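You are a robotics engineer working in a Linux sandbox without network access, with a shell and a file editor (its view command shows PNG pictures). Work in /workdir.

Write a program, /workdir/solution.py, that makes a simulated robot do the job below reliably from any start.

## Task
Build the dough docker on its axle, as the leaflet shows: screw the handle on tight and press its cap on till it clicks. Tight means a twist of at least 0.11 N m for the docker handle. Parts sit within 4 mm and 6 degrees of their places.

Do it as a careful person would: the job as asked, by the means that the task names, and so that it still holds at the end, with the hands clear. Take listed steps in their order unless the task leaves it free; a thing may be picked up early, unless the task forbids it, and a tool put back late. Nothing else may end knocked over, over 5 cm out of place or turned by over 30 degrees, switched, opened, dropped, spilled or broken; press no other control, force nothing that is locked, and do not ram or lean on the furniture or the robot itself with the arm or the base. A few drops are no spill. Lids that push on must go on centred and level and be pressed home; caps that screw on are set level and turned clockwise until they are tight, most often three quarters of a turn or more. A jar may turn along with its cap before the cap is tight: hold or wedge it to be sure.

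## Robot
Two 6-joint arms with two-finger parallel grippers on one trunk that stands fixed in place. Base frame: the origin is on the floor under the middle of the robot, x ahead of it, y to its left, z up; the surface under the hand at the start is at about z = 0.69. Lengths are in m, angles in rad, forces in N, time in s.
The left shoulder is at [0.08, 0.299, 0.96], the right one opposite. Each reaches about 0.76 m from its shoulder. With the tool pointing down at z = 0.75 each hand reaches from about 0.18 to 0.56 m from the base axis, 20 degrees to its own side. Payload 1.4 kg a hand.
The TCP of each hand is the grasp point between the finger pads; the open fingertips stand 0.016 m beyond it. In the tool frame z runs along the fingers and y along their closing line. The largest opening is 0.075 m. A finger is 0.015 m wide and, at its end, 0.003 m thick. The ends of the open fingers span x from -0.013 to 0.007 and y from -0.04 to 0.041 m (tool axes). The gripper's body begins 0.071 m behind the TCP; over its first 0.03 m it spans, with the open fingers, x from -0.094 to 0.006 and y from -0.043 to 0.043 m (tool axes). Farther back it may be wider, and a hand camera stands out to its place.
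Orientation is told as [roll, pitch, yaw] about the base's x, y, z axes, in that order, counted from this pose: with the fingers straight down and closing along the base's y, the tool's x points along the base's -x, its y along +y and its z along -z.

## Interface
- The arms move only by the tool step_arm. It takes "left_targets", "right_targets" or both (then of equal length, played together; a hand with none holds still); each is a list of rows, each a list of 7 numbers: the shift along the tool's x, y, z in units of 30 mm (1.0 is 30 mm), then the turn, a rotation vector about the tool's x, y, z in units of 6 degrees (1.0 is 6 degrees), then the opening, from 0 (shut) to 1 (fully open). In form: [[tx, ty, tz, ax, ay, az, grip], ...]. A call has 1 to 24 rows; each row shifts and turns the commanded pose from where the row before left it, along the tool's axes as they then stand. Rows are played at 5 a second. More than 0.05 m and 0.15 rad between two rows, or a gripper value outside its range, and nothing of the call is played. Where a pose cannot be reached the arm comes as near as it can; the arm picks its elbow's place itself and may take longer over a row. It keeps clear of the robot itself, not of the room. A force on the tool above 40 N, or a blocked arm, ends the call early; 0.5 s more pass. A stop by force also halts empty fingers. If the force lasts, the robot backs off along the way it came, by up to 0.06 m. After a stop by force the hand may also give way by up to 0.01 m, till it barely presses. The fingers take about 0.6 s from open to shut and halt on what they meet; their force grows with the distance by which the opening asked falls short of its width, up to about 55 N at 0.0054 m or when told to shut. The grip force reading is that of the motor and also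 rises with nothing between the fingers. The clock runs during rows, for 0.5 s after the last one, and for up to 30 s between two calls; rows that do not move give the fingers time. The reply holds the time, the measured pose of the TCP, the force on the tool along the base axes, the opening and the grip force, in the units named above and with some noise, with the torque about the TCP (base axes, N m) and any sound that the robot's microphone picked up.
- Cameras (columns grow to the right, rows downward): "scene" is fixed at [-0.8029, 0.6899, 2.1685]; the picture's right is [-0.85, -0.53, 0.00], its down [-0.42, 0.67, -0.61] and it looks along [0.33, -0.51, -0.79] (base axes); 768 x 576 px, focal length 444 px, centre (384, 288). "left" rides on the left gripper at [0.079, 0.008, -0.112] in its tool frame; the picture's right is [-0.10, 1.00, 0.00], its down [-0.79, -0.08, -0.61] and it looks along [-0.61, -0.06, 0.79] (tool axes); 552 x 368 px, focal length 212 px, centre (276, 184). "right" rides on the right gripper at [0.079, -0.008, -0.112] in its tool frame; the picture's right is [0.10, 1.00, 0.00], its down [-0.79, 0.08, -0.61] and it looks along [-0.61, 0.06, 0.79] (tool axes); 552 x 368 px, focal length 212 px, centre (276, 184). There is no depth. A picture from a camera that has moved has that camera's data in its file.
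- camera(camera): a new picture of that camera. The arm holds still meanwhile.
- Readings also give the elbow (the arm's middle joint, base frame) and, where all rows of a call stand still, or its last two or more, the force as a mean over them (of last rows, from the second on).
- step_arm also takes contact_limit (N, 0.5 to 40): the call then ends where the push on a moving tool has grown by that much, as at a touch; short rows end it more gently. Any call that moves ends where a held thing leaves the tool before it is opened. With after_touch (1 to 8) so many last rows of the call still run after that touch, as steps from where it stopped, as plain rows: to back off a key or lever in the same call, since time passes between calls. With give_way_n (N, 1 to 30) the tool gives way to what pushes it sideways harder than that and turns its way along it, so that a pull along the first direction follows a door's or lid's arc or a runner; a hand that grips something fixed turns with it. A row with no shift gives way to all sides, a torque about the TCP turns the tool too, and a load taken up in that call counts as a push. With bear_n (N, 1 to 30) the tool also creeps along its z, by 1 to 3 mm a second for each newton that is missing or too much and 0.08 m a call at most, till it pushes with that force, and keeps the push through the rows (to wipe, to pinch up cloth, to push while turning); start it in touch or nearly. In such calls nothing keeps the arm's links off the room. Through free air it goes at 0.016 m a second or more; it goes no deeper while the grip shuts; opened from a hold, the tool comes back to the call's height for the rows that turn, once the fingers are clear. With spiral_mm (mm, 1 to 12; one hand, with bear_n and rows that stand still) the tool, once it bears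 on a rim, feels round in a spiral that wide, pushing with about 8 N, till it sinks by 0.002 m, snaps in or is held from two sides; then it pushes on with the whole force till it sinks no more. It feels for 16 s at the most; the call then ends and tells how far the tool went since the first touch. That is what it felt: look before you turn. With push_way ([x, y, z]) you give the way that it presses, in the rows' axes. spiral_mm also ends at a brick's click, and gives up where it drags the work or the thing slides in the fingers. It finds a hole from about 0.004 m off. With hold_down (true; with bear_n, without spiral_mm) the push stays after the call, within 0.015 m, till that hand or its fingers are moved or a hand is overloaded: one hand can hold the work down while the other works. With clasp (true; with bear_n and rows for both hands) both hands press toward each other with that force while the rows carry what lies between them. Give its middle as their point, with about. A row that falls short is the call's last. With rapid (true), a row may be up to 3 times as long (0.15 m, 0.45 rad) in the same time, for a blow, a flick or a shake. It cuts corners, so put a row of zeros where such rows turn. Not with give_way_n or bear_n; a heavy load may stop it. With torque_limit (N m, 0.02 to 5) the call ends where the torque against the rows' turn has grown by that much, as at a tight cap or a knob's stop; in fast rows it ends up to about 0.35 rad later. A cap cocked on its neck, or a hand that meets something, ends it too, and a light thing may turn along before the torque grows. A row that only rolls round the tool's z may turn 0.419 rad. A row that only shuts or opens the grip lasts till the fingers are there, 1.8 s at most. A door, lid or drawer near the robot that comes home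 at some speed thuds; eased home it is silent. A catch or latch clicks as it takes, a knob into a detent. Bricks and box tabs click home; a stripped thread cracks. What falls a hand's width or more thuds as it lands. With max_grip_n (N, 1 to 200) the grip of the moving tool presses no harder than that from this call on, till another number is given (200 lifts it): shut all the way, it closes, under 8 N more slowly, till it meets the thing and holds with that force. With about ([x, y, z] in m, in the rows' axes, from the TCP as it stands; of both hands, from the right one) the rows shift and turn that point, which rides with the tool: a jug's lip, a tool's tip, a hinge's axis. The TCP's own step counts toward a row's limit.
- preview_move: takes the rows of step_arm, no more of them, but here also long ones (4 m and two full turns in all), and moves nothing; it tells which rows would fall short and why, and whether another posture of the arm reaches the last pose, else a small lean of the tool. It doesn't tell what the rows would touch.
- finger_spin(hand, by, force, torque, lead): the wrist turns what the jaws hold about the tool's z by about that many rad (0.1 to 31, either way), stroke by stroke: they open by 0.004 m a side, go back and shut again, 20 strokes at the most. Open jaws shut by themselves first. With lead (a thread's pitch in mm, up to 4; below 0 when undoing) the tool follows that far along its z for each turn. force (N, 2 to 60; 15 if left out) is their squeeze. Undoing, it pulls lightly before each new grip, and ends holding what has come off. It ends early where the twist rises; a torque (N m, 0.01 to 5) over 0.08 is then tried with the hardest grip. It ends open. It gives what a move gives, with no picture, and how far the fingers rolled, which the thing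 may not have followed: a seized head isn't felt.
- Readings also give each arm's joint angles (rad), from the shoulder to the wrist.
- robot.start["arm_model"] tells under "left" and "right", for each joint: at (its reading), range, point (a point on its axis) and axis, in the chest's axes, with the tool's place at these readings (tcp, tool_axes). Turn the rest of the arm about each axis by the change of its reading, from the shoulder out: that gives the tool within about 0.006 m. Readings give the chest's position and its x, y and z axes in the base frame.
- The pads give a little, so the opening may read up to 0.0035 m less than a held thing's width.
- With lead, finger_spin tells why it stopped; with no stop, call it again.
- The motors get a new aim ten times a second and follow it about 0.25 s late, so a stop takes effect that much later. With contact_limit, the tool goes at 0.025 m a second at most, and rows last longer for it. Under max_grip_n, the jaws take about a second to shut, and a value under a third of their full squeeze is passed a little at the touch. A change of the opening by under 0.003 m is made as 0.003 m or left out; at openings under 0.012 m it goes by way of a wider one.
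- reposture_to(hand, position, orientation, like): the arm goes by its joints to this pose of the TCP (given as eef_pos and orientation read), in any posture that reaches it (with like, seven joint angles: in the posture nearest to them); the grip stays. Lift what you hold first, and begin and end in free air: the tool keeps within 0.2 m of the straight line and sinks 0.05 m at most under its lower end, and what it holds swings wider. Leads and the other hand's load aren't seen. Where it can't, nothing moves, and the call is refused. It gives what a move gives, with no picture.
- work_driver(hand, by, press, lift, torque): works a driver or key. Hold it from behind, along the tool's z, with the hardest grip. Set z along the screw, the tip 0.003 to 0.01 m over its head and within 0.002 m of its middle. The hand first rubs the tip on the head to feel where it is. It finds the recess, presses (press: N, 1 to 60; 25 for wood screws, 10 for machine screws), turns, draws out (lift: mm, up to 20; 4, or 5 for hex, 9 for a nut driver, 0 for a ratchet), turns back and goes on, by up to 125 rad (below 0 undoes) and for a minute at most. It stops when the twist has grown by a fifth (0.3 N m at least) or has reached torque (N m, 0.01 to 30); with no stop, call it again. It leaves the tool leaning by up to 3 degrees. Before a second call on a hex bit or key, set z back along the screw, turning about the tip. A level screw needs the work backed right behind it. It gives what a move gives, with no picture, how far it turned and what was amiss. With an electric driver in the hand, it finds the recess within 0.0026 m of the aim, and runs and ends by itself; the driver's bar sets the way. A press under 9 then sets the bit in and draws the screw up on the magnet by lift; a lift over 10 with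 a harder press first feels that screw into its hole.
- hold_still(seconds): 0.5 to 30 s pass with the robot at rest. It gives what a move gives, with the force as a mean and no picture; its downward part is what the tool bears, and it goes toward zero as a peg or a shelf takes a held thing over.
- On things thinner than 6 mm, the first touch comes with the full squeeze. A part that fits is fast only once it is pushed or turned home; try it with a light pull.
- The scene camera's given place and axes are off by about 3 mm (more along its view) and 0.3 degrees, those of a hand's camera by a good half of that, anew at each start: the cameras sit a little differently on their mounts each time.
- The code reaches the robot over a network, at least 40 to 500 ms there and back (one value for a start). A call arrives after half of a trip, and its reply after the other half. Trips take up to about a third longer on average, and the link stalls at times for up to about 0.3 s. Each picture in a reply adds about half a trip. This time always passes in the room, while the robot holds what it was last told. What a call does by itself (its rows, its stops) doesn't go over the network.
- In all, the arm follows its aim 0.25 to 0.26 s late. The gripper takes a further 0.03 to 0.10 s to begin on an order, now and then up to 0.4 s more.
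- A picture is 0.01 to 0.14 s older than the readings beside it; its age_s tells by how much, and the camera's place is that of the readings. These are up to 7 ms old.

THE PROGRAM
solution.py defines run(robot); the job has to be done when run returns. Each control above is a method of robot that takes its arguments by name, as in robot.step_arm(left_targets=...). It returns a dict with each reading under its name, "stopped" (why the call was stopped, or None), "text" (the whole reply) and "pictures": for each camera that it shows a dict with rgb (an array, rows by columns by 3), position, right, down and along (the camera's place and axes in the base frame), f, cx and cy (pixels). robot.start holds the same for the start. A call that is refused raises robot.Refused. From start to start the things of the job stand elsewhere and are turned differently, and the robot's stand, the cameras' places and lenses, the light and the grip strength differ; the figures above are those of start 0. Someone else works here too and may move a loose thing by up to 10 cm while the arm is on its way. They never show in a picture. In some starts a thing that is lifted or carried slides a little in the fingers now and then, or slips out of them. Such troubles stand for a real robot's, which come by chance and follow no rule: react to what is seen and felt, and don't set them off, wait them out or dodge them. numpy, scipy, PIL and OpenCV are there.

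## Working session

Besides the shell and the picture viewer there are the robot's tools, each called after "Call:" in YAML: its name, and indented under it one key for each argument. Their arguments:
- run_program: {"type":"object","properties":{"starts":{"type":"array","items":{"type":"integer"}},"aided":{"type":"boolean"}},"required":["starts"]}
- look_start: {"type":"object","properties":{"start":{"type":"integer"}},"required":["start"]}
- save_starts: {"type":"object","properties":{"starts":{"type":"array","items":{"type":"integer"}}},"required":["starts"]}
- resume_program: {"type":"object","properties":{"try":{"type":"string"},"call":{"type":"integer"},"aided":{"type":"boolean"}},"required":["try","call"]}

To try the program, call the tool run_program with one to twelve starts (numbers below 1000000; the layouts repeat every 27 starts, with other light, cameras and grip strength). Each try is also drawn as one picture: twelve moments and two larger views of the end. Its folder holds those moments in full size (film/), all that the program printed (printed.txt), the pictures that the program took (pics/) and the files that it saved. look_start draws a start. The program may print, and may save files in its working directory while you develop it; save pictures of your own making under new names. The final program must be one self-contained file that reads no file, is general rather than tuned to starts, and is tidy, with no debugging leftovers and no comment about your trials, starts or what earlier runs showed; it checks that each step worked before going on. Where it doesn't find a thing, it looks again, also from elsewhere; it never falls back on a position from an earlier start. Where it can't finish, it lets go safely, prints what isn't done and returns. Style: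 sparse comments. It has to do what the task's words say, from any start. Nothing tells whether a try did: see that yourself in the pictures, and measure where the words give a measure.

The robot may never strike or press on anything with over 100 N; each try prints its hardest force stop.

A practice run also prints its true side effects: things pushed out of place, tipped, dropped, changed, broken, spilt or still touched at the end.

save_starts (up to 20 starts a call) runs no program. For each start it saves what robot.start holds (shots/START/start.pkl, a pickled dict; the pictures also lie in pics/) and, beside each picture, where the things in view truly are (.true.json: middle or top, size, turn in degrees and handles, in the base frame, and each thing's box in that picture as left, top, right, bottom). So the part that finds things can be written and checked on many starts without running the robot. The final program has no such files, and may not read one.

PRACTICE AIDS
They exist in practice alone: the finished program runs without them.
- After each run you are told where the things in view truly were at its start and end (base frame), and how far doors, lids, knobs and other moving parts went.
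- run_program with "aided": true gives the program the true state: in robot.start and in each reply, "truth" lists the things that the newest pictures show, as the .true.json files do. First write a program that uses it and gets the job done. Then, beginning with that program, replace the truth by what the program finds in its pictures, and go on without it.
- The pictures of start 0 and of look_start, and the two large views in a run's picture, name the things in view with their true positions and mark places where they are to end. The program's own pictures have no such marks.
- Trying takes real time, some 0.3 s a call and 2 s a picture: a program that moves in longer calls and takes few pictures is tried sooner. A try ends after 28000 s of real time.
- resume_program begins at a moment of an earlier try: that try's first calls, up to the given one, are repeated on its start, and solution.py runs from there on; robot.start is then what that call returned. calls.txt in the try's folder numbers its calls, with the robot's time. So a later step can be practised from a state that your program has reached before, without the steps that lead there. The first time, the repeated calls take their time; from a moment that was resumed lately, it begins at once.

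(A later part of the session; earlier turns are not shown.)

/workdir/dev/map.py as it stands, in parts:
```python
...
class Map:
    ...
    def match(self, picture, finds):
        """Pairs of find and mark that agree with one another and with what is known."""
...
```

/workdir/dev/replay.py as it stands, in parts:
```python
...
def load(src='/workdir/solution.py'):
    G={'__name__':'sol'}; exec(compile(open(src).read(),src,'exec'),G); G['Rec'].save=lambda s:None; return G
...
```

```bash
cd /workdir/runs; awk -F'[][]' '$2>=226 && $2<=345' 017_start2/notes.txt | cut -c1-330
```

```text
[226] stacked wheel 0.4568 [-0.2786 -1.2838] TRUE wheel d=[ 4.2 -2.1  0. ] yaw -29.0 tilt 0
[226] plan spacer [ 0.5185 -0.0644  0.7059] 0.0239 ('right', 0.4749, 0.35)
[231]    solid block 0.5367 [ 1.6 -3.6]
[231]    target 0.5577 (np.True_, array([ 0.0813, -4.1315]))
[231] look right 5 5 1.8394
[232] down [ 0.9064 -0.7994 26.5212] [-0.8 -0.3  0.8]
[233] down [ 3.2048  0.2445 10.6468] [-0.5  0.1  0.6]
[238] land 2.0/12.3/1.6/0.7 2.0/11.9/4.3/2.5 2.3/11.8/7.2/4.1 eased 3.1/12.2/1.7
[239]    solid block 0.6027 [ 5.8 -0.1]
[239]    target 0.6637 (np.True_, array([0.63  , 0.9248]))
[239] look right 3 3 0.9638
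[239] touch 3.2354
[239]   left 0.3098
[239] landed True [3.8966 0.4819 0.6563] [-1.5 -2.   1.7] TRUE ring d=[ 2.6 -4.1  0.3] yaw 167.0 tilt 0
[256] land 3.4/16.5/0.2/1.2 6.6/12.1/-1.3/1.1 4.7/10.2/-0.2/0.6 4.6/7.1/-0.3/0.6 4.9/6.2/1.8/1.0 4.6/6.0/4.6/2.6 4.4/5.7/7.4/3.7 eased 4.6/6.5/2.5
[256] landed True [-3.6265 -2.777   0.4593] [-1.5 -0.2  2.5] TRUE ring d=[ 2.6 -4.1  0.3] yaw 167.0 tilt 0
[272] land 3.9/9.1/1.1/0.9 5.4/5.9/0.9/0.8 5.5/5.7/3.7/2.0 6.3/5.5/6.5/3.4 7.4/4.9/8.9/3.8 8.8/5.1/12.1/5.2 eased 9.3/5.6/3.8
[272] landed True [-7.8042 -5.0028 -0.4107] [0.4 0.2 3.8] TRUE ring d=[ 2.6 -4.1  0.3] yaw 167.0 tilt 0
[284] land 15.0/3.8/2.1/6.6 15.9/3.7/5.0/7.4 eased 19.8/4.2/8.6
[285] shut 0.0 [-24.5703 -12.7715  -1.9091] [-1.9  0.1  3.8]
[285] TROUBLE the spacer was not gripped well
[288] plan spacer [ 0.5724 -0.0747  0.7059] 0.0267 ('right', 0.4145, 0.35)
[290]    solid block 0.6158 [-7.3  4.2]
[290]    target 0.5167 (np.True_, array([-0.7726,  0.8957]))
[290]    new spacer [ 0.5263 -0.0628  0.706 ] 0.5243
[290] look right 5 5 0.9966
[291] down [ 8.0405  4.1302 42.6991] [0.1 0.  1.3]
[293] down [-2.2142 -0.5892  7.355 ] [-2.5 -2.1  1. ]
[301] land 2.2/11.2/-1.6/0.4 2.0/10.1/0.3/1.7 0.9/8.3/1.5/1.2 0.7/8.4/4.6/2.4 0.4/8.0/7.2/3.3 1.8/7.9/10.1/5.5 eased 2.8/8.7/2.3
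[302]    target 0.6427 (np.True_, array([-1.0626, -0.7034]))
[302] look right 4 4 0.5927
[302] touch 0.111
[302]   left 0.0262
[302] landed True [3.2137 2.0308 0.8046] [0.3 1.  2.3] TRUE ring d=[ 3.6 -5.4 -0.1] yaw -56.0 tilt 0
[317] land 8.9/6.1/-0.5/1.3 8.2/6.1/2.6/1.1 7.4/5.7/5.1/3.4 7.0/5.5/7.9/3.2 5.6/5.8/11.2/9.1 eased 7.2/4.9/4.9
[317] landed True [-6.3161 -3.3907 -1.0944] [3.5 1.7 4.9] TRUE ring d=[ 3.6 -5.4 -0.1] yaw -56.0 tilt 0
[329] land 9.1/6.9/1.3/0.6 5.2/9.6/7.0/6.1 eased 9.6/5.5/2.4
[329] landed True [-8.676  -4.1302 -0.5152] [0.9 0.9 2.4] TRUE ring d=[ 3.6 -5.4 -0.1] yaw -56.0 tilt 0
[341] land 3.1/1.9/1.1/12.7 3.5/1.8/4.0/13.8 eased 3.9/2.1/13.4
[342] shut 0.0245 [-3.1656 -1.2158 -3.762 ] [ 1.  -0.2 15. ]
```

```bash
cd /workdir/runs; cat /tmp/fr.py; cat ../dev/replay.py; cat ../dev/pics.py
```

```text
import sys; sys.path.insert(0,'/workdir/dev')
from harness import *
def track(run,side='left'):
    L=pickle.load(open(glob.glob('/workdir/runs/%s*'%run)[0]+'/log.pkl','rb'))
    rb=Rb(); rb.start=L[0][2]; a=Arm(rb,side); out=[]
    p,R=a.chain(a.q)[:2]; qc=a.q.copy()
    for i,(n,kw,r) in enumerate(L):
        if n=='step_arm' and side+'_targets' in kw:
            C=[qc]; q0=a.q.copy()
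            for row in kw[side+'_targets']:
                p=p+R@np.array(row[:3])*0.03; R=R@rot(np.array(row[3:6])*np.radians(6))
                qc=a.invert(p,R,qc,a.chain,-0.1)[0]; C.append(qc)
            a.read(r)
            out.append(dict(i=i,C=np.array(C),q0=q0,q=a.q.copy(),F=a.force,stop=r['stopped'],kw={k:v for k,v in kw.items() if 'targets' not in k},t=r['clock']))
            if r['stopped'] or 'bear_n' in kw: p,R=a.chain(a.q)[:2]; qc=a.q.copy()
    return a,out
if __name__=='__main__':
    np.set_printoptions(precision=1,suppress=True,linewidth=220,formatter={'float':lambda x:'%6.1f'%x})
    a,T=track(sys.argv[1])
    for t in T:
        if int(sys.argv[2])<=t['i']<=int(sys.argv[3]):
            print('%3d'%t['i'],len(t['C'])-1,'dc',(t['C'][-1]-t['C'][0])*1e3,'dq',(t['q']-t['q0'])*1e3,'c-q',(t['C'][-1]-t['q'])*1e3,'Fz %.0f'%t['F'][2],'STOP'*bool(t['stop']))
"""replay.py RUN [upto]: runs solution.py against the logged replies (as long as the calls agree)."""
import sys,pickle,numpy as np,cv2
class End(BaseException): pass
class Replay:
    class Refused(Exception): pass
    def __init__(s,run,upto=1e9):
        s.L=pickle.load(open(run+'/log.pkl','rb')); s.start=s.L[0][2]; s.i=0; s.upto=upto; s.extra=0
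    def __getattr__(s,n):
        def kind(n,kw):
            if n!='step_arm': return n
            side='left' if 'left_targets' in kw else 'right'
            return side+('move' if np.abs(np.array(kw[side+'_targets'])[:,:6]).max()>0 else 'jaws')
        def g(**kw):
            want=kind(n,kw)
            if s.i+1>=len(s.L) or s.i>=s.upto: raise End('end of log')
            if want.endswith('move') and kind(*s.L[s.i+1][:2])!=want:
                s.extra=s.__dict__.get('extra',0)+1
                if s.extra>12: raise End('diverged at %d'%s.i)
                return [r for m,k,r in s.L[1:s.i+1] if m=='step_arm'][-1]
            s.extra=0; s.i+=1
            while kind(*s.L[s.i][:2])!=want and kind(*s.L[s.i][:2]).endswith('move'): s.i+=1
            m,k,r=s.L[s.i]
            if kind(m,k)!=want: raise End('call %d differs: %s, logged %s'%(s.i,want,kind(m,k)))
            r=dict(r)
            if r.get('pictures'): r['pictures']={a:dict(c,rgb=cv2.imdecode(c['rgb'],1)) for a,c in r['pictures'].items()}
            return r
        return g
def load(src='/workdir/solution.py'):
    G={'__name__':'sol'}; exec(compile(open(src).read(),src,'exec'),G); G['Rec'].save=lambda s:None; return G
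if __name__=='__main__':
    import os,glob
    run=glob.glob('/workdir/runs/%s*'%sys.argv[1])[0]; os.chdir('/tmp'); G=load()
    try: G['run'](Replay(run,int(sys.argv[2]) if len(sys.argv)>2 else 1e9))
    except End as e: print(e)
"""pics.py RUN out cols scale l,t,r,b calls...: montage of logged pictures (turned upright)."""
import sys,pickle,glob,cv2,numpy as np
run=glob.glob('/workdir/runs/%s*'%sys.argv[1])[0]; L=pickle.load(open(run+'/log.pkl','rb'))
cols=int(sys.argv[3]); sc=float(sys.argv[4]); l,t,r,b=map(int,sys.argv[5].split(',')); ims=[]; ids=[]
for a in sys.argv[6:]:
    if '-' in a: x,y=map(int,a.split('-')); ids+=range(x,min(y+1,len(L)))
    else: ids.append(int(a))
for i in ids:
    if L[i][0]!='camera': continue
    for k,c in L[i][2]['pictures'].items():
        im=cv2.imdecode(c['rgb'],1)[t:b,l:r][::-1,::-1,::-1]
        im=cv2.resize(np.ascontiguousarray(im),None,fx=sc,fy=sc,interpolation=cv2.INTER_CUBIC)
        cv2.putText(im,'%d%s'%(i,k[0]),(3,14),0,0.5,(0,255,255),1); ims.append(im)
while len(ims)%cols: ims.append(ims[0]*0)
cv2.imwrite(sys.argv[2],np.vstack([np.hstack(ims[i:i+cols]) for i in range(0,len(ims),cols)]))
```

```bash
cd /workdir/runs; sed -i 's/a,T=track(sys.argv\[1\])/a,T=track(sys.argv[1],sys.argv[4] if len(sys.argv)>4 else "left")/' /tmp/fr.py; python3 /tmp/fr.py 017_start2 231 285 right
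```

```text
232 10 dc [   0.2   68.7   38.0  -67.1   33.8  -35.7] dq [   0.2   63.4   16.9  -74.3   11.3   -9.0] c-q [  -0.8   31.2    7.6  -13.2   10.1  -16.4] Fz 1 
233 9 dc [   0.3   41.9  -30.6  -31.8   -0.8   31.0] dq [  -0.6   35.9    1.2  -45.5   -1.6    2.0] c-q [   0.0   37.2  -24.2    0.5   11.0   12.6] Fz 1 
234 6 dc [   1.5    1.8   37.3   -0.0   -0.9   -0.6] dq [   1.4    9.1    1.8    1.5    0.6   -0.2] c-q [   0.1   30.0   11.2   -0.9    9.5   12.2] Fz 0 
235 6 dc [  -1.1    9.5  -34.9    1.5   -0.0   -0.2] dq [  -0.7    8.8  -11.9    0.6    0.0   -0.5] c-q [  -0.2   30.6  -11.8   -0.1    9.5   12.5] Fz 1 
236 6 dc [   1.1   10.1   -8.0    0.6    0.0   -0.5] dq [   0.1    0.8   -0.2   -0.6    0.0    0.1] c-q [   0.7   39.9  -19.7    1.1    9.5   11.9] Fz 2 
237 4 dc [   0.1    9.3   -7.3   -0.0    0.0    0.0] dq [  -0.2    1.4   -2.2    0.4   -0.0   -0.1] c-q [   1.0   47.8  -24.7    0.7    9.5   12.0] Fz 4 
238 2 dc [  -2.0  -17.8    6.1    0.0   -0.0   -0.0] dq [  -1.7    1.3   -4.6    3.3    0.5    2.1] c-q [   0.8   28.6  -14.1   -2.6    9.0    9.9] Fz 2 
240 6 dc [   0.9  -55.6   44.9    3.1   -0.0   -0.0] dq [   1.5   -8.2   12.3  -11.8    0.2   -0.5] c-q [   0.2  -18.7   18.5   12.4    8.8   10.4] Fz 0 
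241 4 dc [   1.5  -18.8   22.1    0.0    0.0    0.0] dq [   0.7  -14.8   29.4  -13.9    0.0    0.5] c-q [   1.0  -22.8   11.1   26.3    8.7    9.9] Fz 0 
242 4 dc [   1.8   -9.7    5.2   -0.0   -0.0    0.0] dq [   0.8   -0.7    0.1    2.6    0.9    0.5] c-q [   2.0  -31.8   16.3   23.7    7.8    9.4] Fz -0 
243 4 dc [  -0.6   -3.0    0.9    2.6    0.0    0.0] dq [   0.2   -3.2    5.1    4.4    0.5    0.5] c-q [   1.2  -31.6   12.1   22.0    7.3    8.9] Fz -1 
244 6 dc [   1.4   -3.8  -29.7    4.3   -0.0    0.0] dq [  -0.1   -1.0   -3.6   17.2   -1.1    0.1] c-q [   2.7  -34.4  -14.0    9.1    8.4    8.8] Fz -1 
245 6 dc [   1.0   42.2  -17.6   17.2   -0.0    0.0] dq [   0.5    2.4  -19.0   22.8    1.1    0.4] c-q [   3.1    5.4  -12.6    3.5    7.3    8.3] Fz -0 
246 4 dc [   1.4   11.8  -20.2   22.8    0.0   -0.0] dq [  -0.2   -0.1  -12.4   15.5   -2.1   -0.1] c-q [   4.7   17.3  -20.4   10.8    9.4    8.4] Fz 0 
247 4 dc [   0.9   10.3  -22.5   15.5    0.0   -0.0] dq [   0.8    1.1  -23.0   13.7    1.4   -0.9] c-q [   4.8   26.6  -19.9   12.6    8.0    9.3] Fz 0 
248 4 dc [  -5.7    9.7  -12.2   13.7   -0.0   -0.0] dq [  -2.4    6.8  -14.0   15.1   -1.8   -0.5] c-q [   1.5   29.6  -18.1   11.1    9.8    9.8] Fz 0 
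249 4 dc [  -2.4    7.3   -2.2   15.2   -0.0   -0.0] dq [   0.2    7.9   -6.8   19.4    0.6    0.4] c-q [  -1.1   29.0  -13.6    6.9    9.1    9.4] Fz 1 
250 6 dc [   1.2   17.3  -24.1   19.4   -0.0    0.0] dq [   0.3   18.3  -20.7   25.0    0.2   -0.8] c-q [  -0.2   28.0  -17.0    1.3    8.9   10.2] Fz 1 
251 4 dc [   0.7   19.6  -31.4   25.0   -0.0    0.0] dq [   1.1   20.7  -35.0   22.7   -0.1    0.8] c-q [  -0.7   26.9  -13.4    3.6    9.0    9.4] Fz 1 
252 6 dc [   1.2   19.9  -29.3   22.7    0.0   -0.0] dq [  -0.2   18.2  -24.7   17.4    0.3   -0.0] c-q [   0.7   28.6  -18.0    8.9    8.7    9.4] Fz 1 
253 4 dc [  -0.1   18.5  -25.6   17.4   -0.0    0.0] dq [   0.5   11.7  -20.9   19.3    0.3    0.5] c-q [   0.1   35.5  -22.6    7.0    8.4    9.0] Fz 1 
254 4 dc [   0.6   19.9  -26.9   19.2    0.0    0.0] dq [   0.5   15.0  -30.9   27.7    0.2   -0.5] c-q [   0.1   40.3  -18.7   -1.5    8.3    9.5] Fz 3 
255 4 dc [   0.5   23.3  -36.1   27.7    0.0   -0.0] dq [  -0.8   17.9  -36.8   33.3   -0.6   -0.7] c-q [   1.5   45.7  -18.0   -7.2    8.8   10.3] Fz 4 
256 2 dc [  -2.4  -16.1   -0.2   33.5   -0.0   -0.0] dq [  -1.3    2.1   -7.5    8.9   -0.1    0.5] c-q [   0.4   27.6  -10.7   17.4    9.0    9.7] Fz 2 
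257 6 dc [   0.3  -37.9  -15.8    8.9   -0.0    0.0] dq [   0.2   -2.1  -23.4   27.1   -0.0    0.2] c-q [   0.5   -8.2   -3.0   -0.8    9.0    9.6] Fz 0 
258 6 dc [   1.3   46.8  -16.1   27.1    0.0    0.0] dq [   1.2   13.9  -10.9   27.2    0.3   -0.3] c-q [   0.7   24.7   -8.2   -0.9    8.7    9.9] Fz 2 
259 4 dc [   0.1   12.3  -35.7   27.1   -0.0    0.0] dq [  -0.7   11.5  -39.8   27.9    0.0   -0.5] c-q [   1.4   25.5   -4.2   -1.6    8.7   10.4] Fz 0 
260 4 dc [   0.6   16.7  -28.1   27.9    0.0   -0.0] dq [   0.9   12.1  -15.0   20.1   -0.6    0.7] c-q [   1.1   30.1  -17.2    6.1    9.3    9.6] Fz 0 
261 4 dc [  -0.3   15.7  -36.4   20.1   -0.0   -0.0] dq [   0.1   18.9  -42.6   22.0    0.0    0.0] c-q [   0.7   26.9  -11.1    4.2    9.3    9.6] Fz 1 
262 4 dc [   1.3    9.8  -20.1   22.1    0.0   -0.0] dq [   0.6    4.8   -9.2   14.1    1.1   -0.3] c-q [   1.5   31.8  -22.0   12.1    8.2    9.8] Fz 1 
263 4 dc [  -0.7   13.1  -27.9   14.1    0.0   -0.0] dq [  -0.1   14.9  -33.7   21.3   -0.3   -0.0] c-q [   0.9   30.0  -16.2    5.0    8.5    9.9] Fz 0 
264 4 dc [   1.1   11.0  -20.1   21.3   -0.0    0.0] dq [  -0.3    8.7  -13.1   14.2   -0.3   -0.1] c-q [   2.3   32.4  -23.2   12.1    8.8   10.0] Fz 0 
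265 4 dc [   1.0   10.9  -24.6   14.2   -0.0    0.0] dq [   0.8   12.9  -28.1   18.0    0.8    0.5] c-q [   2.5   30.3  -19.7    8.2    8.0    9.5] Fz 1 
266 4 dc [  -1.9   18.9  -26.5   18.0    0.0   -0.0] dq [  -0.8   18.2  -29.3   19.6   -0.3   -0.5] c-q [   1.4   31.0  -16.9    6.7    8.3   10.0] Fz 1 
267 6 dc [  -0.7   22.0  -31.2   19.5    0.0    0.0] dq [   0.3   24.4  -35.9   26.8    0.5    0.4] c-q [   0.3   28.6  -12.3   -0.6    7.7    9.6] Fz 1 
268 6 dc [   0.5   25.4  -43.0   26.8   -0.0    0.0] dq [   0.1   24.6  -48.8   37.2   -0.9    0.1] c-q [   0.7   29.5   -6.5  -11.0    8.6    9.6] Fz 2 
269 6 dc [   0.1   35.8  -58.7   37.3    0.0   -0.0] dq [   0.6   34.2  -68.1   52.2    0.6    0.5] c-q [   0.2   31.0    2.9  -25.9    8.0    9.0] Fz 3 
270 6 dc [   0.5   47.3  -82.5   52.2    0.0    0.0] dq [  -0.7   36.9  -71.6   52.4   -1.2   -0.4] c-q [   1.4   41.4   -8.0  -26.1    9.2    9.5] Fz 4 
271 6 dc [  -0.6   49.0  -87.8   52.3    0.0    0.0] dq [   0.0   33.5  -67.7   50.1    0.8    0.1] c-q [   0.7   57.0  -28.1  -23.9    8.4    9.4] Fz 5 
272 2 dc [  -1.6  -26.7    8.5   50.0   -0.0    0.0] dq [   0.2    0.7   -3.2    4.7   -0.1    0.2] c-q [  -1.1   29.6  -16.4   21.5    8.5    9.2] Fz 4 
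273 6 dc [   1.8    6.2  -40.5    4.8    0.0   -0.0] dq [  -0.5    9.0  -57.7   23.6   -0.6   -0.4] c-q [   1.1   26.8    0.8    2.6    9.1    9.6] Fz 1 
274 4 dc [   0.9   16.4  -18.6   23.3   -0.0    0.0] dq [   0.0   27.7  -33.5   29.7    0.7    0.1] c-q [   1.9   15.5   15.8   -3.8    8.5    9.5] Fz 1 
275 4 dc [   1.4   13.9  -36.9   30.0    0.0   -0.0] dq [   0.3   15.0  -14.0   21.3   -0.8    0.3] c-q [   3.0   14.4   -7.1    5.0    9.2    9.3] Fz 4 
276 4 dc [   1.5   16.2  -57.8   21.2    0.0    0.0] dq [   0.5   13.9  -79.9   33.0   -0.1    0.6] c-q [   4.0   16.7   15.0   -6.9    9.4    8.7] Fz -0 
277 4 dc [   1.6   24.9    0.0   24.9   -0.0    0.0] dq [   0.7   17.2  -26.2   22.6    0.7   -0.8] c-q [   4.9   24.3   41.2   -4.6    8.6    9.5] Fz 0 
278 4 dc [  -4.6   15.4    0.0    0.8   -0.0    0.0] dq [  -1.2    1.1   31.1  -11.9   -0.6    0.2] c-q [   1.5   38.7   10.1    8.1    9.3    9.2] Fz 1 
279 4 dc [   0.0    1.0    0.0    7.9   -0.0   -0.0] dq [   0.1    4.9   -0.9   10.5    0.8    0.1] c-q [   1.4   34.8   11.0    5.5    8.5    9.1] Fz 0 
280 4 dc [   1.4   27.1    0.0    2.1    0.0    0.0] dq [   1.7    5.7   -4.7   -0.1    0.6    0.1] c-q [   1.1   56.2   15.7    7.7    7.8    9.0] Fz 6 
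281 4 dc [  -2.0    2.2    0.0   -1.4   -0.0    0.0] dq [  -3.1   30.7  -62.0   31.0   -0.7   -1.1] c-q [   2.1   27.6   77.7  -24.6    8.5   10.0] Fz 5 
282 4 dc [  -3.1    0.5    0.0  -26.9    0.0   -0.0] dq [  -0.1  -16.7   36.1  -19.2    0.7    1.6] c-q [  -0.8   44.8   41.7  -32.4    7.8    8.4] Fz 7 
283 4 dc [  -0.1   10.6    0.0   19.3   -0.0    0.0] dq [  -1.1  -17.1   35.7  -16.4   -0.9   -1.7] c-q [   0.2   72.5    6.0    3.4    8.7   10.1] Fz 7 
284 2 dc [  -1.1  -16.7    0.0   61.1    0.0   -0.0] dq [   0.0  -21.0   43.0   -9.1   -0.4    1.7] c-q [  -0.9   76.8  -37.0   73.6    9.1    8.4] Fz 9 
285 2 dc [   0.0    0.0    0.0    0.0    0.0    0.0] dq [  -0.2   -2.2   10.8   23.9   -2.1    1.9] c-q [  -0.8   78.9  -47.8   49.8   11.2    6.5] Fz 4 
```

```bash
cd /workdir/runs; cat > /tmp/t20.py <<'EOF'
import sys,re; sys.path.insert(0,'/workdir/dev')
import pickle,numpy as np
for s in (1,2,3,4,5,7):
    run='/workdir/runs/017_start%d'%s
    L=pickle.load(open(run+'/log.pkl','rb'))
    side=None
    for l in open(run+'/notes.txt'):
        m=re.match(r'\[(\d+)\] plan (\w+) .*\(\'(\w+)\', ([-\d.]+), ([-\d.]+)',l)
        if m: plans=globals().setdefault('P',[]); plans.append((int(m[1]),m[2],m[3],m[5]))
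        m=re.match(r'\[(\d+)\] down',l)
        if m: 
            if 'first' not in globals() or first is None: first=int(m[1])
        m=re.match(r'\[(\d+)\] shut (\S+) \[([^\]]*)\]',l)
        if m:
            i=int(m[1]); side='left' if 'left_targets' in L[i][1] else 'right'
            j=first
            q=L[j][2][side+'_joint angles']; q1=L[i][2][side+'_joint angles']
            e=np.array(list(map(float,m[3].split())))
            print(s,i,P[-1][1][:2],side[0],P[-1][3],'n=%d'%(i-j),'q3 %.2f->%.2f'%(q[3],q1[3]),'w',m[2],'err %.1f %.1f'%(np.hypot(*e[:2]),e[2]))
            first=None
EOF
python3 /tmp/t20.py | column -c 200
```

```text
bash: column: command not found
```

```bash
cd /workdir/runs; python3 /tmp/t20.py | paste - - - | expand -t 58 | cut -c1-180
```

```text
1 72 fl l 0.38 n=30 q3 2.19->2.16 w 0.0386 err 3.6 0.5    1 157 wh l 0.38 n=42 q3 2.03->1.97 w 0.0078 err 6.5 7.6   1 213 wh l 0.38 n=50 q3 1.00->0.93 w 0.0265 err 7.5 6.2
1 252 wh l 0.38 n=32 q3 1.93->1.89 w 0.0316 err 1.9 4.0   1 313 sp l 0.38 n=29 q3 1.08->1.10 w 0.0242 err 0.7 0.4   1 373 wh l 0.38 n=32 q3 2.38->2.35 w 0.0328 err 2.9 4.5
1 428 sp r 0.5 n=27 q3 1.07->0.91 w 0.0246 err 2.2 0.7    1 494 sp l 0.38 n=42 q3 1.85->1.81 w 0.025 err 6.4 1.1    1 545 wh l 0.38 n=24 q3 1.17->1.14 w 0.0312 err 0.9 6.7
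1 617 sp l 0.38 n=39 q3 1.10->1.09 w 0.025 err 1.7 1.2    1 655 wh l 0.38 n=15 q3 2.21->2.17 w 0.0328 err 1.6 4.4   1 735 sp r 0.35 n=54 q3 1.01->0.49 w 0.0 err 104.0 55.0
1 782 sp r 0.35 n=42 q3 1.58->1.51 w 0.0238 err 4.7 1.0   1 844 sp l 0.38 n=40 q3 1.85->1.76 w 0.0242 err 1.2 1.6   1 932 wh l 0.38 n=63 q3 0.78->0.67 w 0.0 err 23.1 32.3
1 995 wh l 0.38 n=55 q3 1.00->0.89 w 0.0316 err 7.4 4.4   1 1036 sp r 0.35 n=12 q3 1.05->1.03 w 0.025 err 0.6 0.7   1 1102 sp l 0.38 n=42 q3 1.87->1.83 w 0.0238 err 10.2 1.9
1 1183 wh l 0.38 n=55 q3 0.65->0.74 w 0.0 err 15.8 19.1   1 1265 wh l 0.38 n=76 q3 0.65->1.07 w 0.0 err 7.7 10.4    1 1386 wh l 0.48 n=47 q3 1.84->1.76 w 0.0324 err 6.3 4.4
1 1462 sp r 0.35 n=46 q3 1.01->1.00 w 0.0238 err 6.2 1.5  1 1537 sp l 0.38 n=49 q3 1.87->1.82 w 0.0246 err 7.3 0.9  1 1602 sp l 0.38 n=39 q3 1.85->1.85 w 0.0242 err 1.1 0.7
2 61 fl l 0.38 n=19 q3 2.08->2.07 w 0.0389 err 1.8 0.7    2 177 wh l 0.38 n=63 q3 0.88->0.29 w 0.0 err 53.0 9.6     2 200 wh l 0.38 n=16 q3 2.19->2.14 w 0.0328 err 2.1 4.4
2 285 sp r 0.35 n=53 q3 1.28->0.40 w 0.0 err 27.7 -1.9    2 342 sp r 0.35 n=51 q3 0.86->0.49 w 0.0245 err 3.4 -3.8  2 424 sp l 0.38 n=59 q3 1.42->1.36 w 0.0245 err 0.6 0.2
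2 485 wh l 0.38 n=35 q3 2.52->2.45 w 0.0313 err 3.1 6.0   2 560 sp r 0.35 n=49 q3 1.73->1.67 w 0.0047 err 8.6 1.5   2 606 sp r 0.35 n=41 q3 1.23->0.92 w 0.0241 err 3.2 0.2
2 637 sp l 0.38 n=9 q3 1.80->1.79 w 0.0241 err 1.7 1.1    2 703 wh l 0.38 n=43 q3 1.78->1.72 w 0.0313 err 10.2 6.0  2 775 sp r 0.35 n=40 q3 1.84->1.84 w 0.0241 err 0.9 1.0
2 824 sp l 0.38 n=29 q3 1.82->1.80 w 0.0241 err 1.0 1.0   2 881 wh l 0.38 n=34 q3 2.32->2.25 w 0.0317 err 5.8 3.6   2 1035 wh r 0.7 n=59 q3 0.69->0.49 w 0.0 err 3.6 4.8
2 1088 wh l 0.38 n=44 q3 1.27->1.18 w 0.0317 err 8.2 5.0  2 1160 sp r 0.35 n=45 q3 1.70->1.66 w 0.0241 err 1.6 0.7  2 1199 sp l 0.38 n=15 q3 1.82->1.80 w 0.0241 err 1.4 0.8
2 1260 wh l 0.38 n=36 q3 1.88->1.80 w 0.0 err 10.0 8.8    2 1332 wh l 0.38 n=67 q3 0.94->0.94 w 0.0 err 8.8 10.7    2 1379 wh l 0.38 n=38 q3 1.70->1.66 w 0.0313 err 5.6 6.5
2 1558 wh l 0.38 n=45 q3 1.76->1.72 w 0.032 err 5.9 3.6   2 1628 wh l 0.38 n=62 q3 0.87->0.67 w 0.0313 err 5.1 4.7  2 1744 wh r 0.6 n=62 q3 1.00->0.75 w 0.0328 err 6.7 4.6
2 1813 wh l 0.38 n=41 q3 1.73->1.68 w 0.0317 err 8.9 3.9  2 1922 sp r 0.35 n=77 q3 1.79->0.92 w 0.0248 err 7.0 3.1  2 1967 sp l 0.38 n=23 q3 1.82->1.81 w 0.0248 err 0.4 0.8
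3 67 fl l 0.38 n=28 q3 2.38->2.34 w 0.0372 err 9.5 0.5    3 170 wh l 0.38 n=68 q3 1.76->1.67 w 0.0322 err 6.7 4.6   3 205 sp l 0.48 n=9 q3 0.80->0.78 w 0.0249 err 2.5 0.9
3 276 wh l 0.38 n=48 q3 1.05->0.93 w 0.0324 err 2.0 5.4   3 356 sp l 0.48 n=54 q3 0.93->0.32 w 0.0205 err 12.0 0.4  3 394 sp l 0.38 n=32 q3 1.02->0.98 w 0.0247 err 0.8 0.9
3 448 wh l 0.38 n=32 q3 2.36->2.30 w 0.0315 err 5.8 5.0   3 527 sp r 0.5 n=47 q3 1.14->1.13 w 0.0247 err 6.1 1.9    3 584 sp l 0.38 n=34 q3 1.91->1.86 w 0.0237 err 9.4 1.3
3 635 sp l 0.38 n=43 q3 1.81->1.76 w 0.0246 err 3.2 1.3   3 698 wh l 0.38 n=38 q3 1.84->1.78 w 0.0324 err 11.0 4.3  3 766 sp r 0.35 n=44 q3 1.40->1.33 w 0.0238 err 7.3 1.2
3 831 sp l 0.38 n=43 q3 1.91->1.89 w 0.0249 err 1.7 1.0   3 907 wh l 0.38 n=53 q3 0.83->0.74 w 0.0009 err 9.5 1.0   3 935 wh l 0.38 n=21 q3 2.40->2.36 w 0.0 err 3.0 5.4
3 980 wh l 0.38 n=40 q3 1.65->1.59 w 0.0315 err 9.6 5.3   3 1062 sp r 0.35 n=56 q3 0.89->0.60 w 0.0249 err 3.2 1.7  3 1123 sp l 0.38 n=36 q3 1.91->1.85 w 0.0239 err 5.2 0.7
3 1204 wh l 0.38 n=52 q3 1.02->0.87 w 0.0313 err 1.1 7.0  3 1285 sp l 0.48 n=54 q3 0.93->0.07 w 0.0246 err 9.7 1.5  4 79 fl l 0.45 n=38 q3 2.06->2.03 w 0.0371 err 7.8 0.1
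4 185 wh l 0.45 n=65 q3 1.02->0.70 w 0.0324 err 5.3 6.1   4 275 sp l 0.55 n=58 q3 1.00->0.41 w 0.025 err 2.4 0.8    4 345 wh l 0.45 n=42 q3 2.34->2.30 w 0.0 err 2.8 6.9
4 380 wh l 0.45 n=30 q3 2.52->2.48 w 0.0 err 1.8 3.0      4 430 wh l 0.45 n=45 q3 1.90->1.84 w 0.0316 err 10.1 4.6  4 504 sp r 0.35 n=45 q3 1.11->0.70 w 0.0242 err 1.5 0.6
4 568 sp l 0.45 n=33 q3 1.90->1.87 w 0.0242 err 4.3 1.4   4 643 wh r 0.05 n=44 q3 0.78->0.62 w 0.0 err 0.3 8.3      4 686 wh l 0.45 n=32 q3 2.47->2.42 w 0.0316 err 4.6 3.7
4 798 wh r 0.35 n=77 q3 1.29->1.17 w 0.039 err 6.0 0.8    4 834 wh l 0.45 n=27 q3 2.44->2.40 w 0.0316 err 5.7 4.2   4 884 sp r 0.35 n=18 q3 1.84->1.83 w 0.0242 err 1.0 0.8
4 937 sp l 0.45 n=30 q3 2.08->2.05 w 0.0238 err 2.5 1.0   4 1038 wh r 0.7 n=72 q3 1.70->1.74 w 0.0289 err 6.7 5.1   4 1085 wh l 0.45 n=35 q3 2.28->2.23 w 0.0078 err 10.8 7.4
4 1127 wh l 0.45 n=35 q3 2.13->2.10 w 0.0328 err 5.4 4.2  4 1202 sp r 0.35 n=45 q3 1.32->1.17 w 0.0238 err 6.4 1.9  4 1258 sp l 0.45 n=30 q3 2.09->2.06 w 0.0246 err 7.0 1.1
5 61 fl l 0.38 n=21 q3 2.64->2.60 w 0.0385 err 0.7 1.0    5 157 wh l 0.38 n=62 q3 2.12->2.11 w 0.0324 err 8.3 4.3   5 187 sp l 0.38 n=8 q3 2.01->1.99 w 0.0239 err 1.7 0.7
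5 240 wh l 0.38 n=33 q3 2.62->2.51 w 0.0 err 3.7 8.7      5 304 wh l 0.38 n=58 q3 1.51->1.43 w 0.0 err 4.0 1.9      5 334 wh l 0.38 n=23 q3 2.52->2.49 w 0.0328 err 1.3 4.3
5 383 sp l 0.38 n=26 q3 1.28->1.19 w 0.0245 err 2.2 1.0   5 451 wh l 0.38 n=46 q3 1.51->1.55 w 0.0324 err 7.9 4.9   5 517 sp l 0.38 n=45 q3 1.45->1.45 w 0.0248 err 3.4 -0.1
5 614 wh l 0.38 n=72 q3 2.16->1.59 w 0.0 err 8.1 7.2      5 670 wh l 0.38 n=50 q3 1.68->1.63 w 0.0315 err 7.7 5.3   5 748 sp l 0.38 n=55 q3 1.02->0.95 w 0.0248 err 6.6 0.9
5 807 wh l 0.0 n=37 q3 2.00->1.97 w 0.0329 err 10.3 3.4   5 867 wh l 0.38 n=42 q3 1.88->1.84 w 0.0328 err 5.7 4.8   5 929 sp l 0.38 n=40 q3 0.92->0.81 w 0.0248 err 1.7 0.6
7 77 fl l 0.38 n=36 q3 2.16->2.11 w 0.039 err 6.1 1.8     7 155 wh l 0.38 n=37 q3 1.86->1.81 w 0.0314 err 8.8 6.2   7 220 sp r 0.35 n=41 q3 0.94->0.90 w 0.0002 err 7.9 10.3
7 277 sp r 0.35 n=51 q3 0.94->0.43 w 0.0243 err 1.2 -0.8  7 328 sp l 0.38 n=26 q3 1.49->1.46 w 0.0243 err 1.0 0.8   7 406 wh l 0.38 n=54 q3 0.98->0.88 w 0.0314 err 6.6 7.8
7 439 sp r 0.35 n=8 q3 1.76->1.76 w 0.0249 err 0.4 0.8    7 484 sp l 0.38 n=23 q3 1.51->1.51 w 0.0238 err 0.6 0.7   7 529 wh l 0.38 n=21 q3 2.37->2.33 w 0.0314 err 1.2 4.3
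7 572 wh l 0.38 n=35 q3 2.30->2.27 w 0.0002 err 6.1 8.5   7 612 wh l 0.38 n=35 q3 1.88->1.81 w 0.0 err 9.1 7.9      7 647 wh l 0.38 n=30 q3 2.60->2.55 w 0.0315 err 5.1 3.6
7 744 wh r 0.5 n=60 q3 0.88->0.77 w 0.0391 err 5.9 0.7    7 790 wh l 0.38 n=36 q3 2.12->2.07 w 0.0315 err 3.8 5.1   7 828 sp r 0.35 n=11 q3 1.24->1.23 w 0.0241 err 0.9 0.8
7 880 sp l 0.38 n=28 q3 1.50->1.48 w 0.0245 err 0.6 0.9   7 948 wh l 0.38 n=43 q3 1.36->1.29 w 0.0319 err 9.9 5.8   7 1022 sp r 0.35 n=43 q3 1.70->1.60 w 0.0241 err 2.6 1.7
7 1071 sp l 0.38 n=26 q3 1.51->1.49 w 0.0249 err 0.5 0.9  7 1141 wh l 0.38 n=41 q3 1.69->1.64 w 0.0314 err 12.0 5.2 7 1227 sp r 0.35 n=60 q3 1.23->0.78 w 0.0251 err 2.3 0.5
7 1303 sp l 0.38 n=51 q3 1.53->1.40 w 0.0239 err 2.4 0.8                                                            
```

```bash
cd /workdir/runs; awk -F'[][]' '$2>=1056 && $2<=1102' 017_start1/notes.txt | grep -v solid | cut -c1-300; python3 /tmp/fr.py 017_start1 1058 1102 left
```

```text
[1056] TEXT step_arm stops so far: 1
[1057] TEXT step_arm stops so far: 1
[1058] TEXT step_arm stops so far: 1
[1059]    target 0.6276 (np.True_, array([ 0.8728, -0.4247]))
[1059] look left 5 5 0.6737
[1060] TEXT step_arm stops so far: 1
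[1060] down [ 2.6881 -2.1175 28.2393] [-1.2 -0.4  1.4]
[1061] TEXT step_arm stops so far: 1
[1062] TEXT step_arm stops so far: 1
[1062] down [6.8112 4.6908 8.5784] [ 0.5 -0.4  0.7]
[1063] TEXT step_arm stops so far: 1
[1064] TEXT step_arm stops so far: 1
[1065] TEXT step_arm stops so far: 1
[1066] TEXT step_arm stops so far: 1
[1067] TEXT step_arm stops so far: 1
[1068] TEXT step_arm stops so far: 1
[1069] TEXT step_arm stops so far: 1
[1070] TEXT step_arm stops so far: 1
[1071] TEXT step_arm stops so far: 1
[1071] land 17.0/23.5/10.7/0.4 4.4/13.0/3.1/0.1 2.5/9.2/2.4/3.3 13.6/12.3/8.4/1.3 10.4/9.1/8.3/5.3 10.3/8.9/11.0/7.1 eased 10.5/9.2/4.6
[1072]    target 0.7872 (np.True_, array([-0.7163, -0.818 ]))
[1072] look left 3 3 0.2501
[1072] touch -0.195
[1072]   left -0.1521
[1072] landed True [ 6.6838 -9.1558  1.4054] [-1.8  1.7  4.6] TRUE ring d=[ 1.2  8.9 -0.2] yaw 29.0 tilt 0
[1073] TEXT step_arm stops so far: 1
[1074] TEXT step_arm stops so far: 1
[1075] TEXT step_arm stops so far: 1
[1076] TEXT step_arm stops so far: 1
[1077] TEXT step_arm stops so far: 1
[1078] TEXT step_arm stops so far: 1
[1079] TEXT step_arm stops so far: 1
[1080] TEXT step_arm stops so far: 1
[1081] TEXT step_arm stops so far: 1
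[1082] TEXT step_arm stops so far: 1
[1083] TEXT step_arm stops so far: 1
[1084] TEXT step_arm stops so far: 1
[1085] TEXT step_arm stops so far: 1
[1086] TEXT step_arm stops so far: 1
[1086] land 5.6/12.7/5.7/0.2 2.7/7.8/3.8/2.2 5.9/7.8/6.9/1.8 6.3/7.4/9.4/4.6 eased 6.2/7.6/2.9
[1086] landed True [ 3.8087 -4.9078  1.6462] [-1.3  1.1  2.9] TRUE ring d=[ 1.2  8.9 -0.2] yaw 29.0 tilt 0
[1087] TEXT step_arm stops so far: 1
[1088] TEXT step_arm stops so far: 1
[1089] TEXT step_arm stops so far: 1
[1090] TEXT step_arm stops so far: 1
[1091] TEXT step_arm stops so far: 1
[1092] TEXT step_arm stops so far: 1
[1093] TEXT step_arm stops so far: 1
[1093] land 4.1/13.1/4.2/1.0 1.2/7.7/1.9/1.6 4.1/7.7/4.8/2.4 6.9/7.5/7.6/3.9 eased 10.8/8.7/0.6
[1093] landed True [ 6.6696 -8.5077  2.6816] [-2.1  1.   0.6] TRUE ring d=[ 1.2  8.9 -0.2] yaw 29.0 tilt 0
[1094] TEXT step_arm stops so far: 1
[1095] TEXT step_arm stops so far: 1
[1096] TEXT step_arm stops so far: 1
[1097] TEXT step_arm stops so far: 1
[1098] TEXT step_arm stops so far: 1
[1099] TEXT step_arm stops so far: 1
[1100] TEXT step_arm stops so far: 1
[1101] TEXT step_arm stops so far: 1
[1101] land 5.6/12.1/5.0/0.3 4.0/9.3/5.2/1.7 5.6/8.1/6.9/2.1 7.4/7.9/9.8/2.8 9.9/7.4/12.3/4.2 eased 9.9/7.8/2.6
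[1102] TEXT step_arm stops so far: 1
[1102] shut 0.0238 [ 6.337  -8.0049  1.9226] [-0.5  1.1 -0.1]
1058 9 dc [ -21.4 -122.4   57.1  -16.7  -52.1   -0.0] dq [  -7.0  -75.8   43.1  -20.9  -46.7   -0.4] c-q [  -9.5  -41.8   -3.0   31.4  -61.2   28.9] Fz -1 
1060 10 dc [  -9.6  118.8   30.0  -88.3   -5.4   -0.6] dq [ -18.2   72.9   19.6  -81.4  -15.8    1.4] c-q [  -0.9    4.1    7.3   24.5  -50.8   26.9] Fz 1 
1061 6 dc [   9.6    5.5    5.0    0.0    0.0   -5.4] dq [   3.4    8.4    7.3   -7.8    0.8   -0.3] c-q [   5.4    1.2    4.9   32.3  -51.6   21.9] Fz 1 
1062 9 dc [   5.9   39.7    6.2  -48.9   57.4    6.0] dq [   2.5   41.7   -0.3  -39.4   40.8    0.1] c-q [   8.8   -0.8   11.5   22.9  -34.9   27.7] Fz 1 
1063 4 dc [  20.2    1.5   -6.5   -0.0    0.0   -6.2] dq [  10.0    4.5   -1.5   -0.5    0.6    0.9] c-q [  18.9   -3.9    6.5   23.3  -35.5   20.7] Fz 2 
1064 6 dc [  10.5  -46.1    0.3    0.0   -0.0    0.0] dq [  14.6   -3.2   -1.1   -1.1    2.4   -2.2] c-q [  14.9  -46.7    7.9   24.4  -37.9   22.8] Fz -0 
1065 6 dc [ -10.1   51.1  -50.2   -0.0    0.0   -1.3] dq [  -3.3    1.6  -34.9   -3.1   -0.3    0.4] c-q [   8.1    2.7   -7.5   27.5  -37.6   21.2] Fz 0 
1066 6 dc [  -3.8   12.0   40.7    0.0   -0.3   -0.0] dq [  -2.4   14.3   23.1   -2.9    0.1   -0.4] c-q [   6.6    0.4   10.1   30.4  -38.0   21.6] Fz 0 
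1067 4 dc [  -2.7   12.0   -3.8   -0.0    0.0   -0.1] dq [  -0.5    9.6   -0.5   -0.5   -1.4    1.0] c-q [   4.3    2.8    6.7   30.9  -36.6   20.5] Fz 3 
1068 6 dc [  -0.6   10.8  -51.1   -0.0   -1.3   -0.0] dq [  -0.6    9.2  -30.6   -1.2    2.5   -1.2] c-q [   4.3    4.5  -13.8   32.0  -40.4   21.7] Fz 1 
1069 6 dc [   0.7   10.0   38.5    0.0   -0.0   -0.2] dq [  -0.2    5.3    4.4   -0.5   -3.6    0.7] c-q [   5.3    9.1   20.3   32.6  -36.8   20.8] Fz 5 
1070 4 dc [  -0.7   11.0   -4.3   -0.0   -1.1    0.0] dq [  -0.7    0.7   -0.2    0.0   -2.0    0.1] c-q [   5.3   19.4   16.2   32.6  -35.9   20.7] Fz 7 
1071 2 dc [   2.0  -21.7  -11.2   -0.0   -2.0    0.0] dq [  -0.1   -1.3   -0.4    0.4    2.0    0.7] c-q [   7.5   -1.1    5.3   32.2  -39.9   20.0] Fz 5 
1073 6 dc [  -0.0  -75.9   44.8   -0.0   -0.0   -0.0] dq [   1.7  -21.9   34.3   -4.6    0.5   -2.0] c-q [   5.7  -55.1   15.8   36.8  -40.4   22.0] Fz -2 
1074 4 dc [   1.6  -14.9   13.8    0.0    0.0   -0.4] dq [   1.0  -17.3   19.2   -1.0    0.2    0.6] c-q [   6.3  -52.7   10.4   37.8  -40.6   21.0] Fz -1 
1075 6 dc [   1.0   44.1  -49.7    0.0    0.0    0.0] dq [  -0.9    1.9  -27.0   -0.6    1.0   -0.9] c-q [   8.2  -10.5  -12.3   38.3  -41.6   21.9] Fz 0 
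1076 6 dc [  -0.0   -0.0   61.6    0.0   -0.0   -0.3] dq [   0.0    0.5   41.8   -0.4   -2.1    1.9] c-q [   8.2  -11.1    7.5   38.8  -39.5   19.7] Fz 0 
1077 6 dc [   0.0    0.0  -50.8   -0.0    0.0    0.0] dq [   1.4    0.5  -32.5    1.3    1.4   -1.9] c-q [   6.7  -11.6  -10.8   37.5  -40.9   21.6] Fz 1 
1078 6 dc [   0.6    0.0   41.3    0.0   -0.0   -0.1] dq [  -0.8    1.1    8.6   -0.5   -1.8    0.7] c-q [   8.1  -12.7   21.9   38.0  -39.1   20.9] Fz 0 
1079 4 dc [   0.0    0.0    4.8   -0.0    0.0    0.0] dq [   0.9    0.4   15.4    0.4    0.3    0.4] c-q [   7.2  -13.0   11.2   37.6  -39.4   20.5] Fz 1 
1080 6 dc [   0.1   -0.0  -39.6   -0.0    0.0    0.0] dq [  -0.4   -1.0  -15.6    0.3    2.4   -1.4] c-q [   7.7  -12.1  -12.8   37.3  -41.8   21.9] Fz -0 
1081 6 dc [  -0.0    0.0   31.9    0.0   -0.0   -0.4] dq [  -0.1    0.6    9.7    0.6   -1.7    0.9] c-q [   7.8  -12.7    9.4   36.7  -40.1   20.6] Fz 1 
1082 6 dc [   0.0   17.1  -39.1    0.1   -1.7    0.0] dq [  -0.7    5.0  -19.7   -0.7   -0.1   -2.6] c-q [   8.5   -0.5  -10.1   37.5  -41.8   23.2] Fz 0 
1083 4 dc [  -0.0   14.0    0.0    0.0   -0.1   -1.7] dq [  -0.0   12.3    0.2   -1.3   -0.6   -1.1] c-q [   8.6    1.1  -10.2   38.8  -41.3   22.6] Fz 2 
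1084 6 dc [   0.0   10.7  -10.8   -0.0   -0.6   -1.1] dq [   1.0    6.1  -12.3    3.1   -0.3    0.6] c-q [   7.5    5.7   -8.8   35.7  -41.5   20.9] Fz 2 
1085 4 dc [   0.0   11.5    0.0    1.1   -0.3   -0.0] dq [  -0.8    4.9   -9.3   10.1    0.2   -0.8] c-q [   8.4   12.3    0.5   26.7  -42.1   21.7] Fz 5 
1086 2 dc [   0.0  -20.6   -0.1   10.1    0.0   -0.2] dq [  -0.6   -1.9    0.3    0.7    0.5   -0.3] c-q [   8.9   -6.5    0.1   36.1  -42.6   21.8] Fz 3 
1087 6 dc [  -0.0  -66.8   35.5    0.7   -0.0   -0.3] dq [   0.5  -23.0   27.3    1.7    0.4    0.7] c-q [   8.4  -50.3    8.3   35.1  -43.0   20.8] Fz -1 
1088 6 dc [   0.0   -1.9  -26.7    1.7    0.0    0.0] dq [   0.6   -4.1   -1.1   -0.5    0.7   -1.3] c-q [   7.8  -48.0  -17.4   37.3  -43.7   22.1] Fz -1 
1089 6 dc [   0.0   53.1   -6.2   -0.0    0.0   -0.6] dq [   0.7    4.5   -9.2    0.4   -1.7   -0.2] c-q [   7.2    0.5  -14.3   36.9  -42.0   21.7] Fz 1 
1090 4 dc [   0.2   14.7    0.0   -0.0    0.0   -0.2] dq [  -1.1   14.7   -0.8   -1.2    0.0   -0.7] c-q [   8.5    0.6  -13.5   38.1  -42.0   22.2] Fz 2 
1091 6 dc [   0.0   11.4   -9.6   -0.0    0.0   -0.7] dq [   0.8    5.1   -9.0   -1.0    0.6   -0.0] c-q [   7.6    6.9  -14.1   39.0  -42.7   21.6] Fz 2 
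1092 6 dc [   0.0   10.7   -5.6   -0.0    0.0   -0.0] dq [  -1.3    6.0  -10.7    2.0   -0.6   -0.4] c-q [   8.9   11.6   -8.9   37.0  -42.1   21.9] Fz 4 
1093 2 dc [   0.0  -15.2   -0.0    0.0    0.0   -0.4] dq [   1.2    3.3  -12.4    2.6    0.2   -0.8] c-q [   7.7   -6.9    3.4   34.4  -42.2   22.4] Fz 1 
1094 6 dc [  -0.0  -65.8   44.3    2.4   -0.0   -0.8] dq [  -1.3  -20.0   35.7   -2.1    0.3   -0.6] c-q [   9.0  -52.7   11.9   38.9  -42.6   22.1] Fz -1 
1095 4 dc [   0.0  -11.2    5.7    0.0    0.0   -0.6] dq [   1.1   -6.8    1.7   -0.3   -0.5    0.8] c-q [   7.9  -57.1   15.9   39.2  -42.1   20.7] Fz -1 
1096 6 dc [   0.0   53.1  -35.4   -0.0    0.0    0.0] dq [  -0.5    2.9  -11.3   -0.7    0.6   -1.4] c-q [   8.4   -6.9   -8.2   39.9  -42.7   22.1] Fz 0 
1097 6 dc [  -0.0   13.2   21.1    0.0   -0.0   -0.6] dq [   0.2    9.0   -0.7    0.6   -1.0   -0.0] c-q [   8.2   -2.7   13.6   39.3  -41.8   21.5] Fz 2 
1098 6 dc [   0.0   12.9  -30.8   -0.0   -0.1   -0.0] dq [   0.5    7.5   -8.0   -0.2    0.2    0.5] c-q [   7.7    2.7   -9.2   39.5  -42.1   21.1] Fz 2 
1099 6 dc [   0.0   10.8   -6.1   -0.0    0.0   -0.0] dq [  -0.9    3.7   -6.2    0.0    0.6   -0.3] c-q [   8.6    9.8   -9.2   39.4  -42.7   21.4] Fz 3 
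1100 6 dc [  -0.0   10.8   -6.2    0.0    0.0    0.0] dq [   0.9    7.4  -12.4    4.7   -0.8   -0.5] c-q [   7.7   13.2   -3.0   34.8  -41.9   21.9] Fz 4 
1101 2 dc [   0.0  -26.0   -0.0    4.2    0.0   -0.4] dq [  -1.9   -1.5   -0.9    2.2   -0.4   -1.9] c-q [   9.7  -11.3   -2.1   36.7  -41.5   23.4] Fz 3 
1102 2 dc [   0.0    0.0    0.0    0.0    0.0    0.0] dq [   1.0    0.3   -1.1    0.6    0.2    0.7] c-q [   8.7  -11.6   -1.0   36.1  -41.7   22.7] Fz -0 
```

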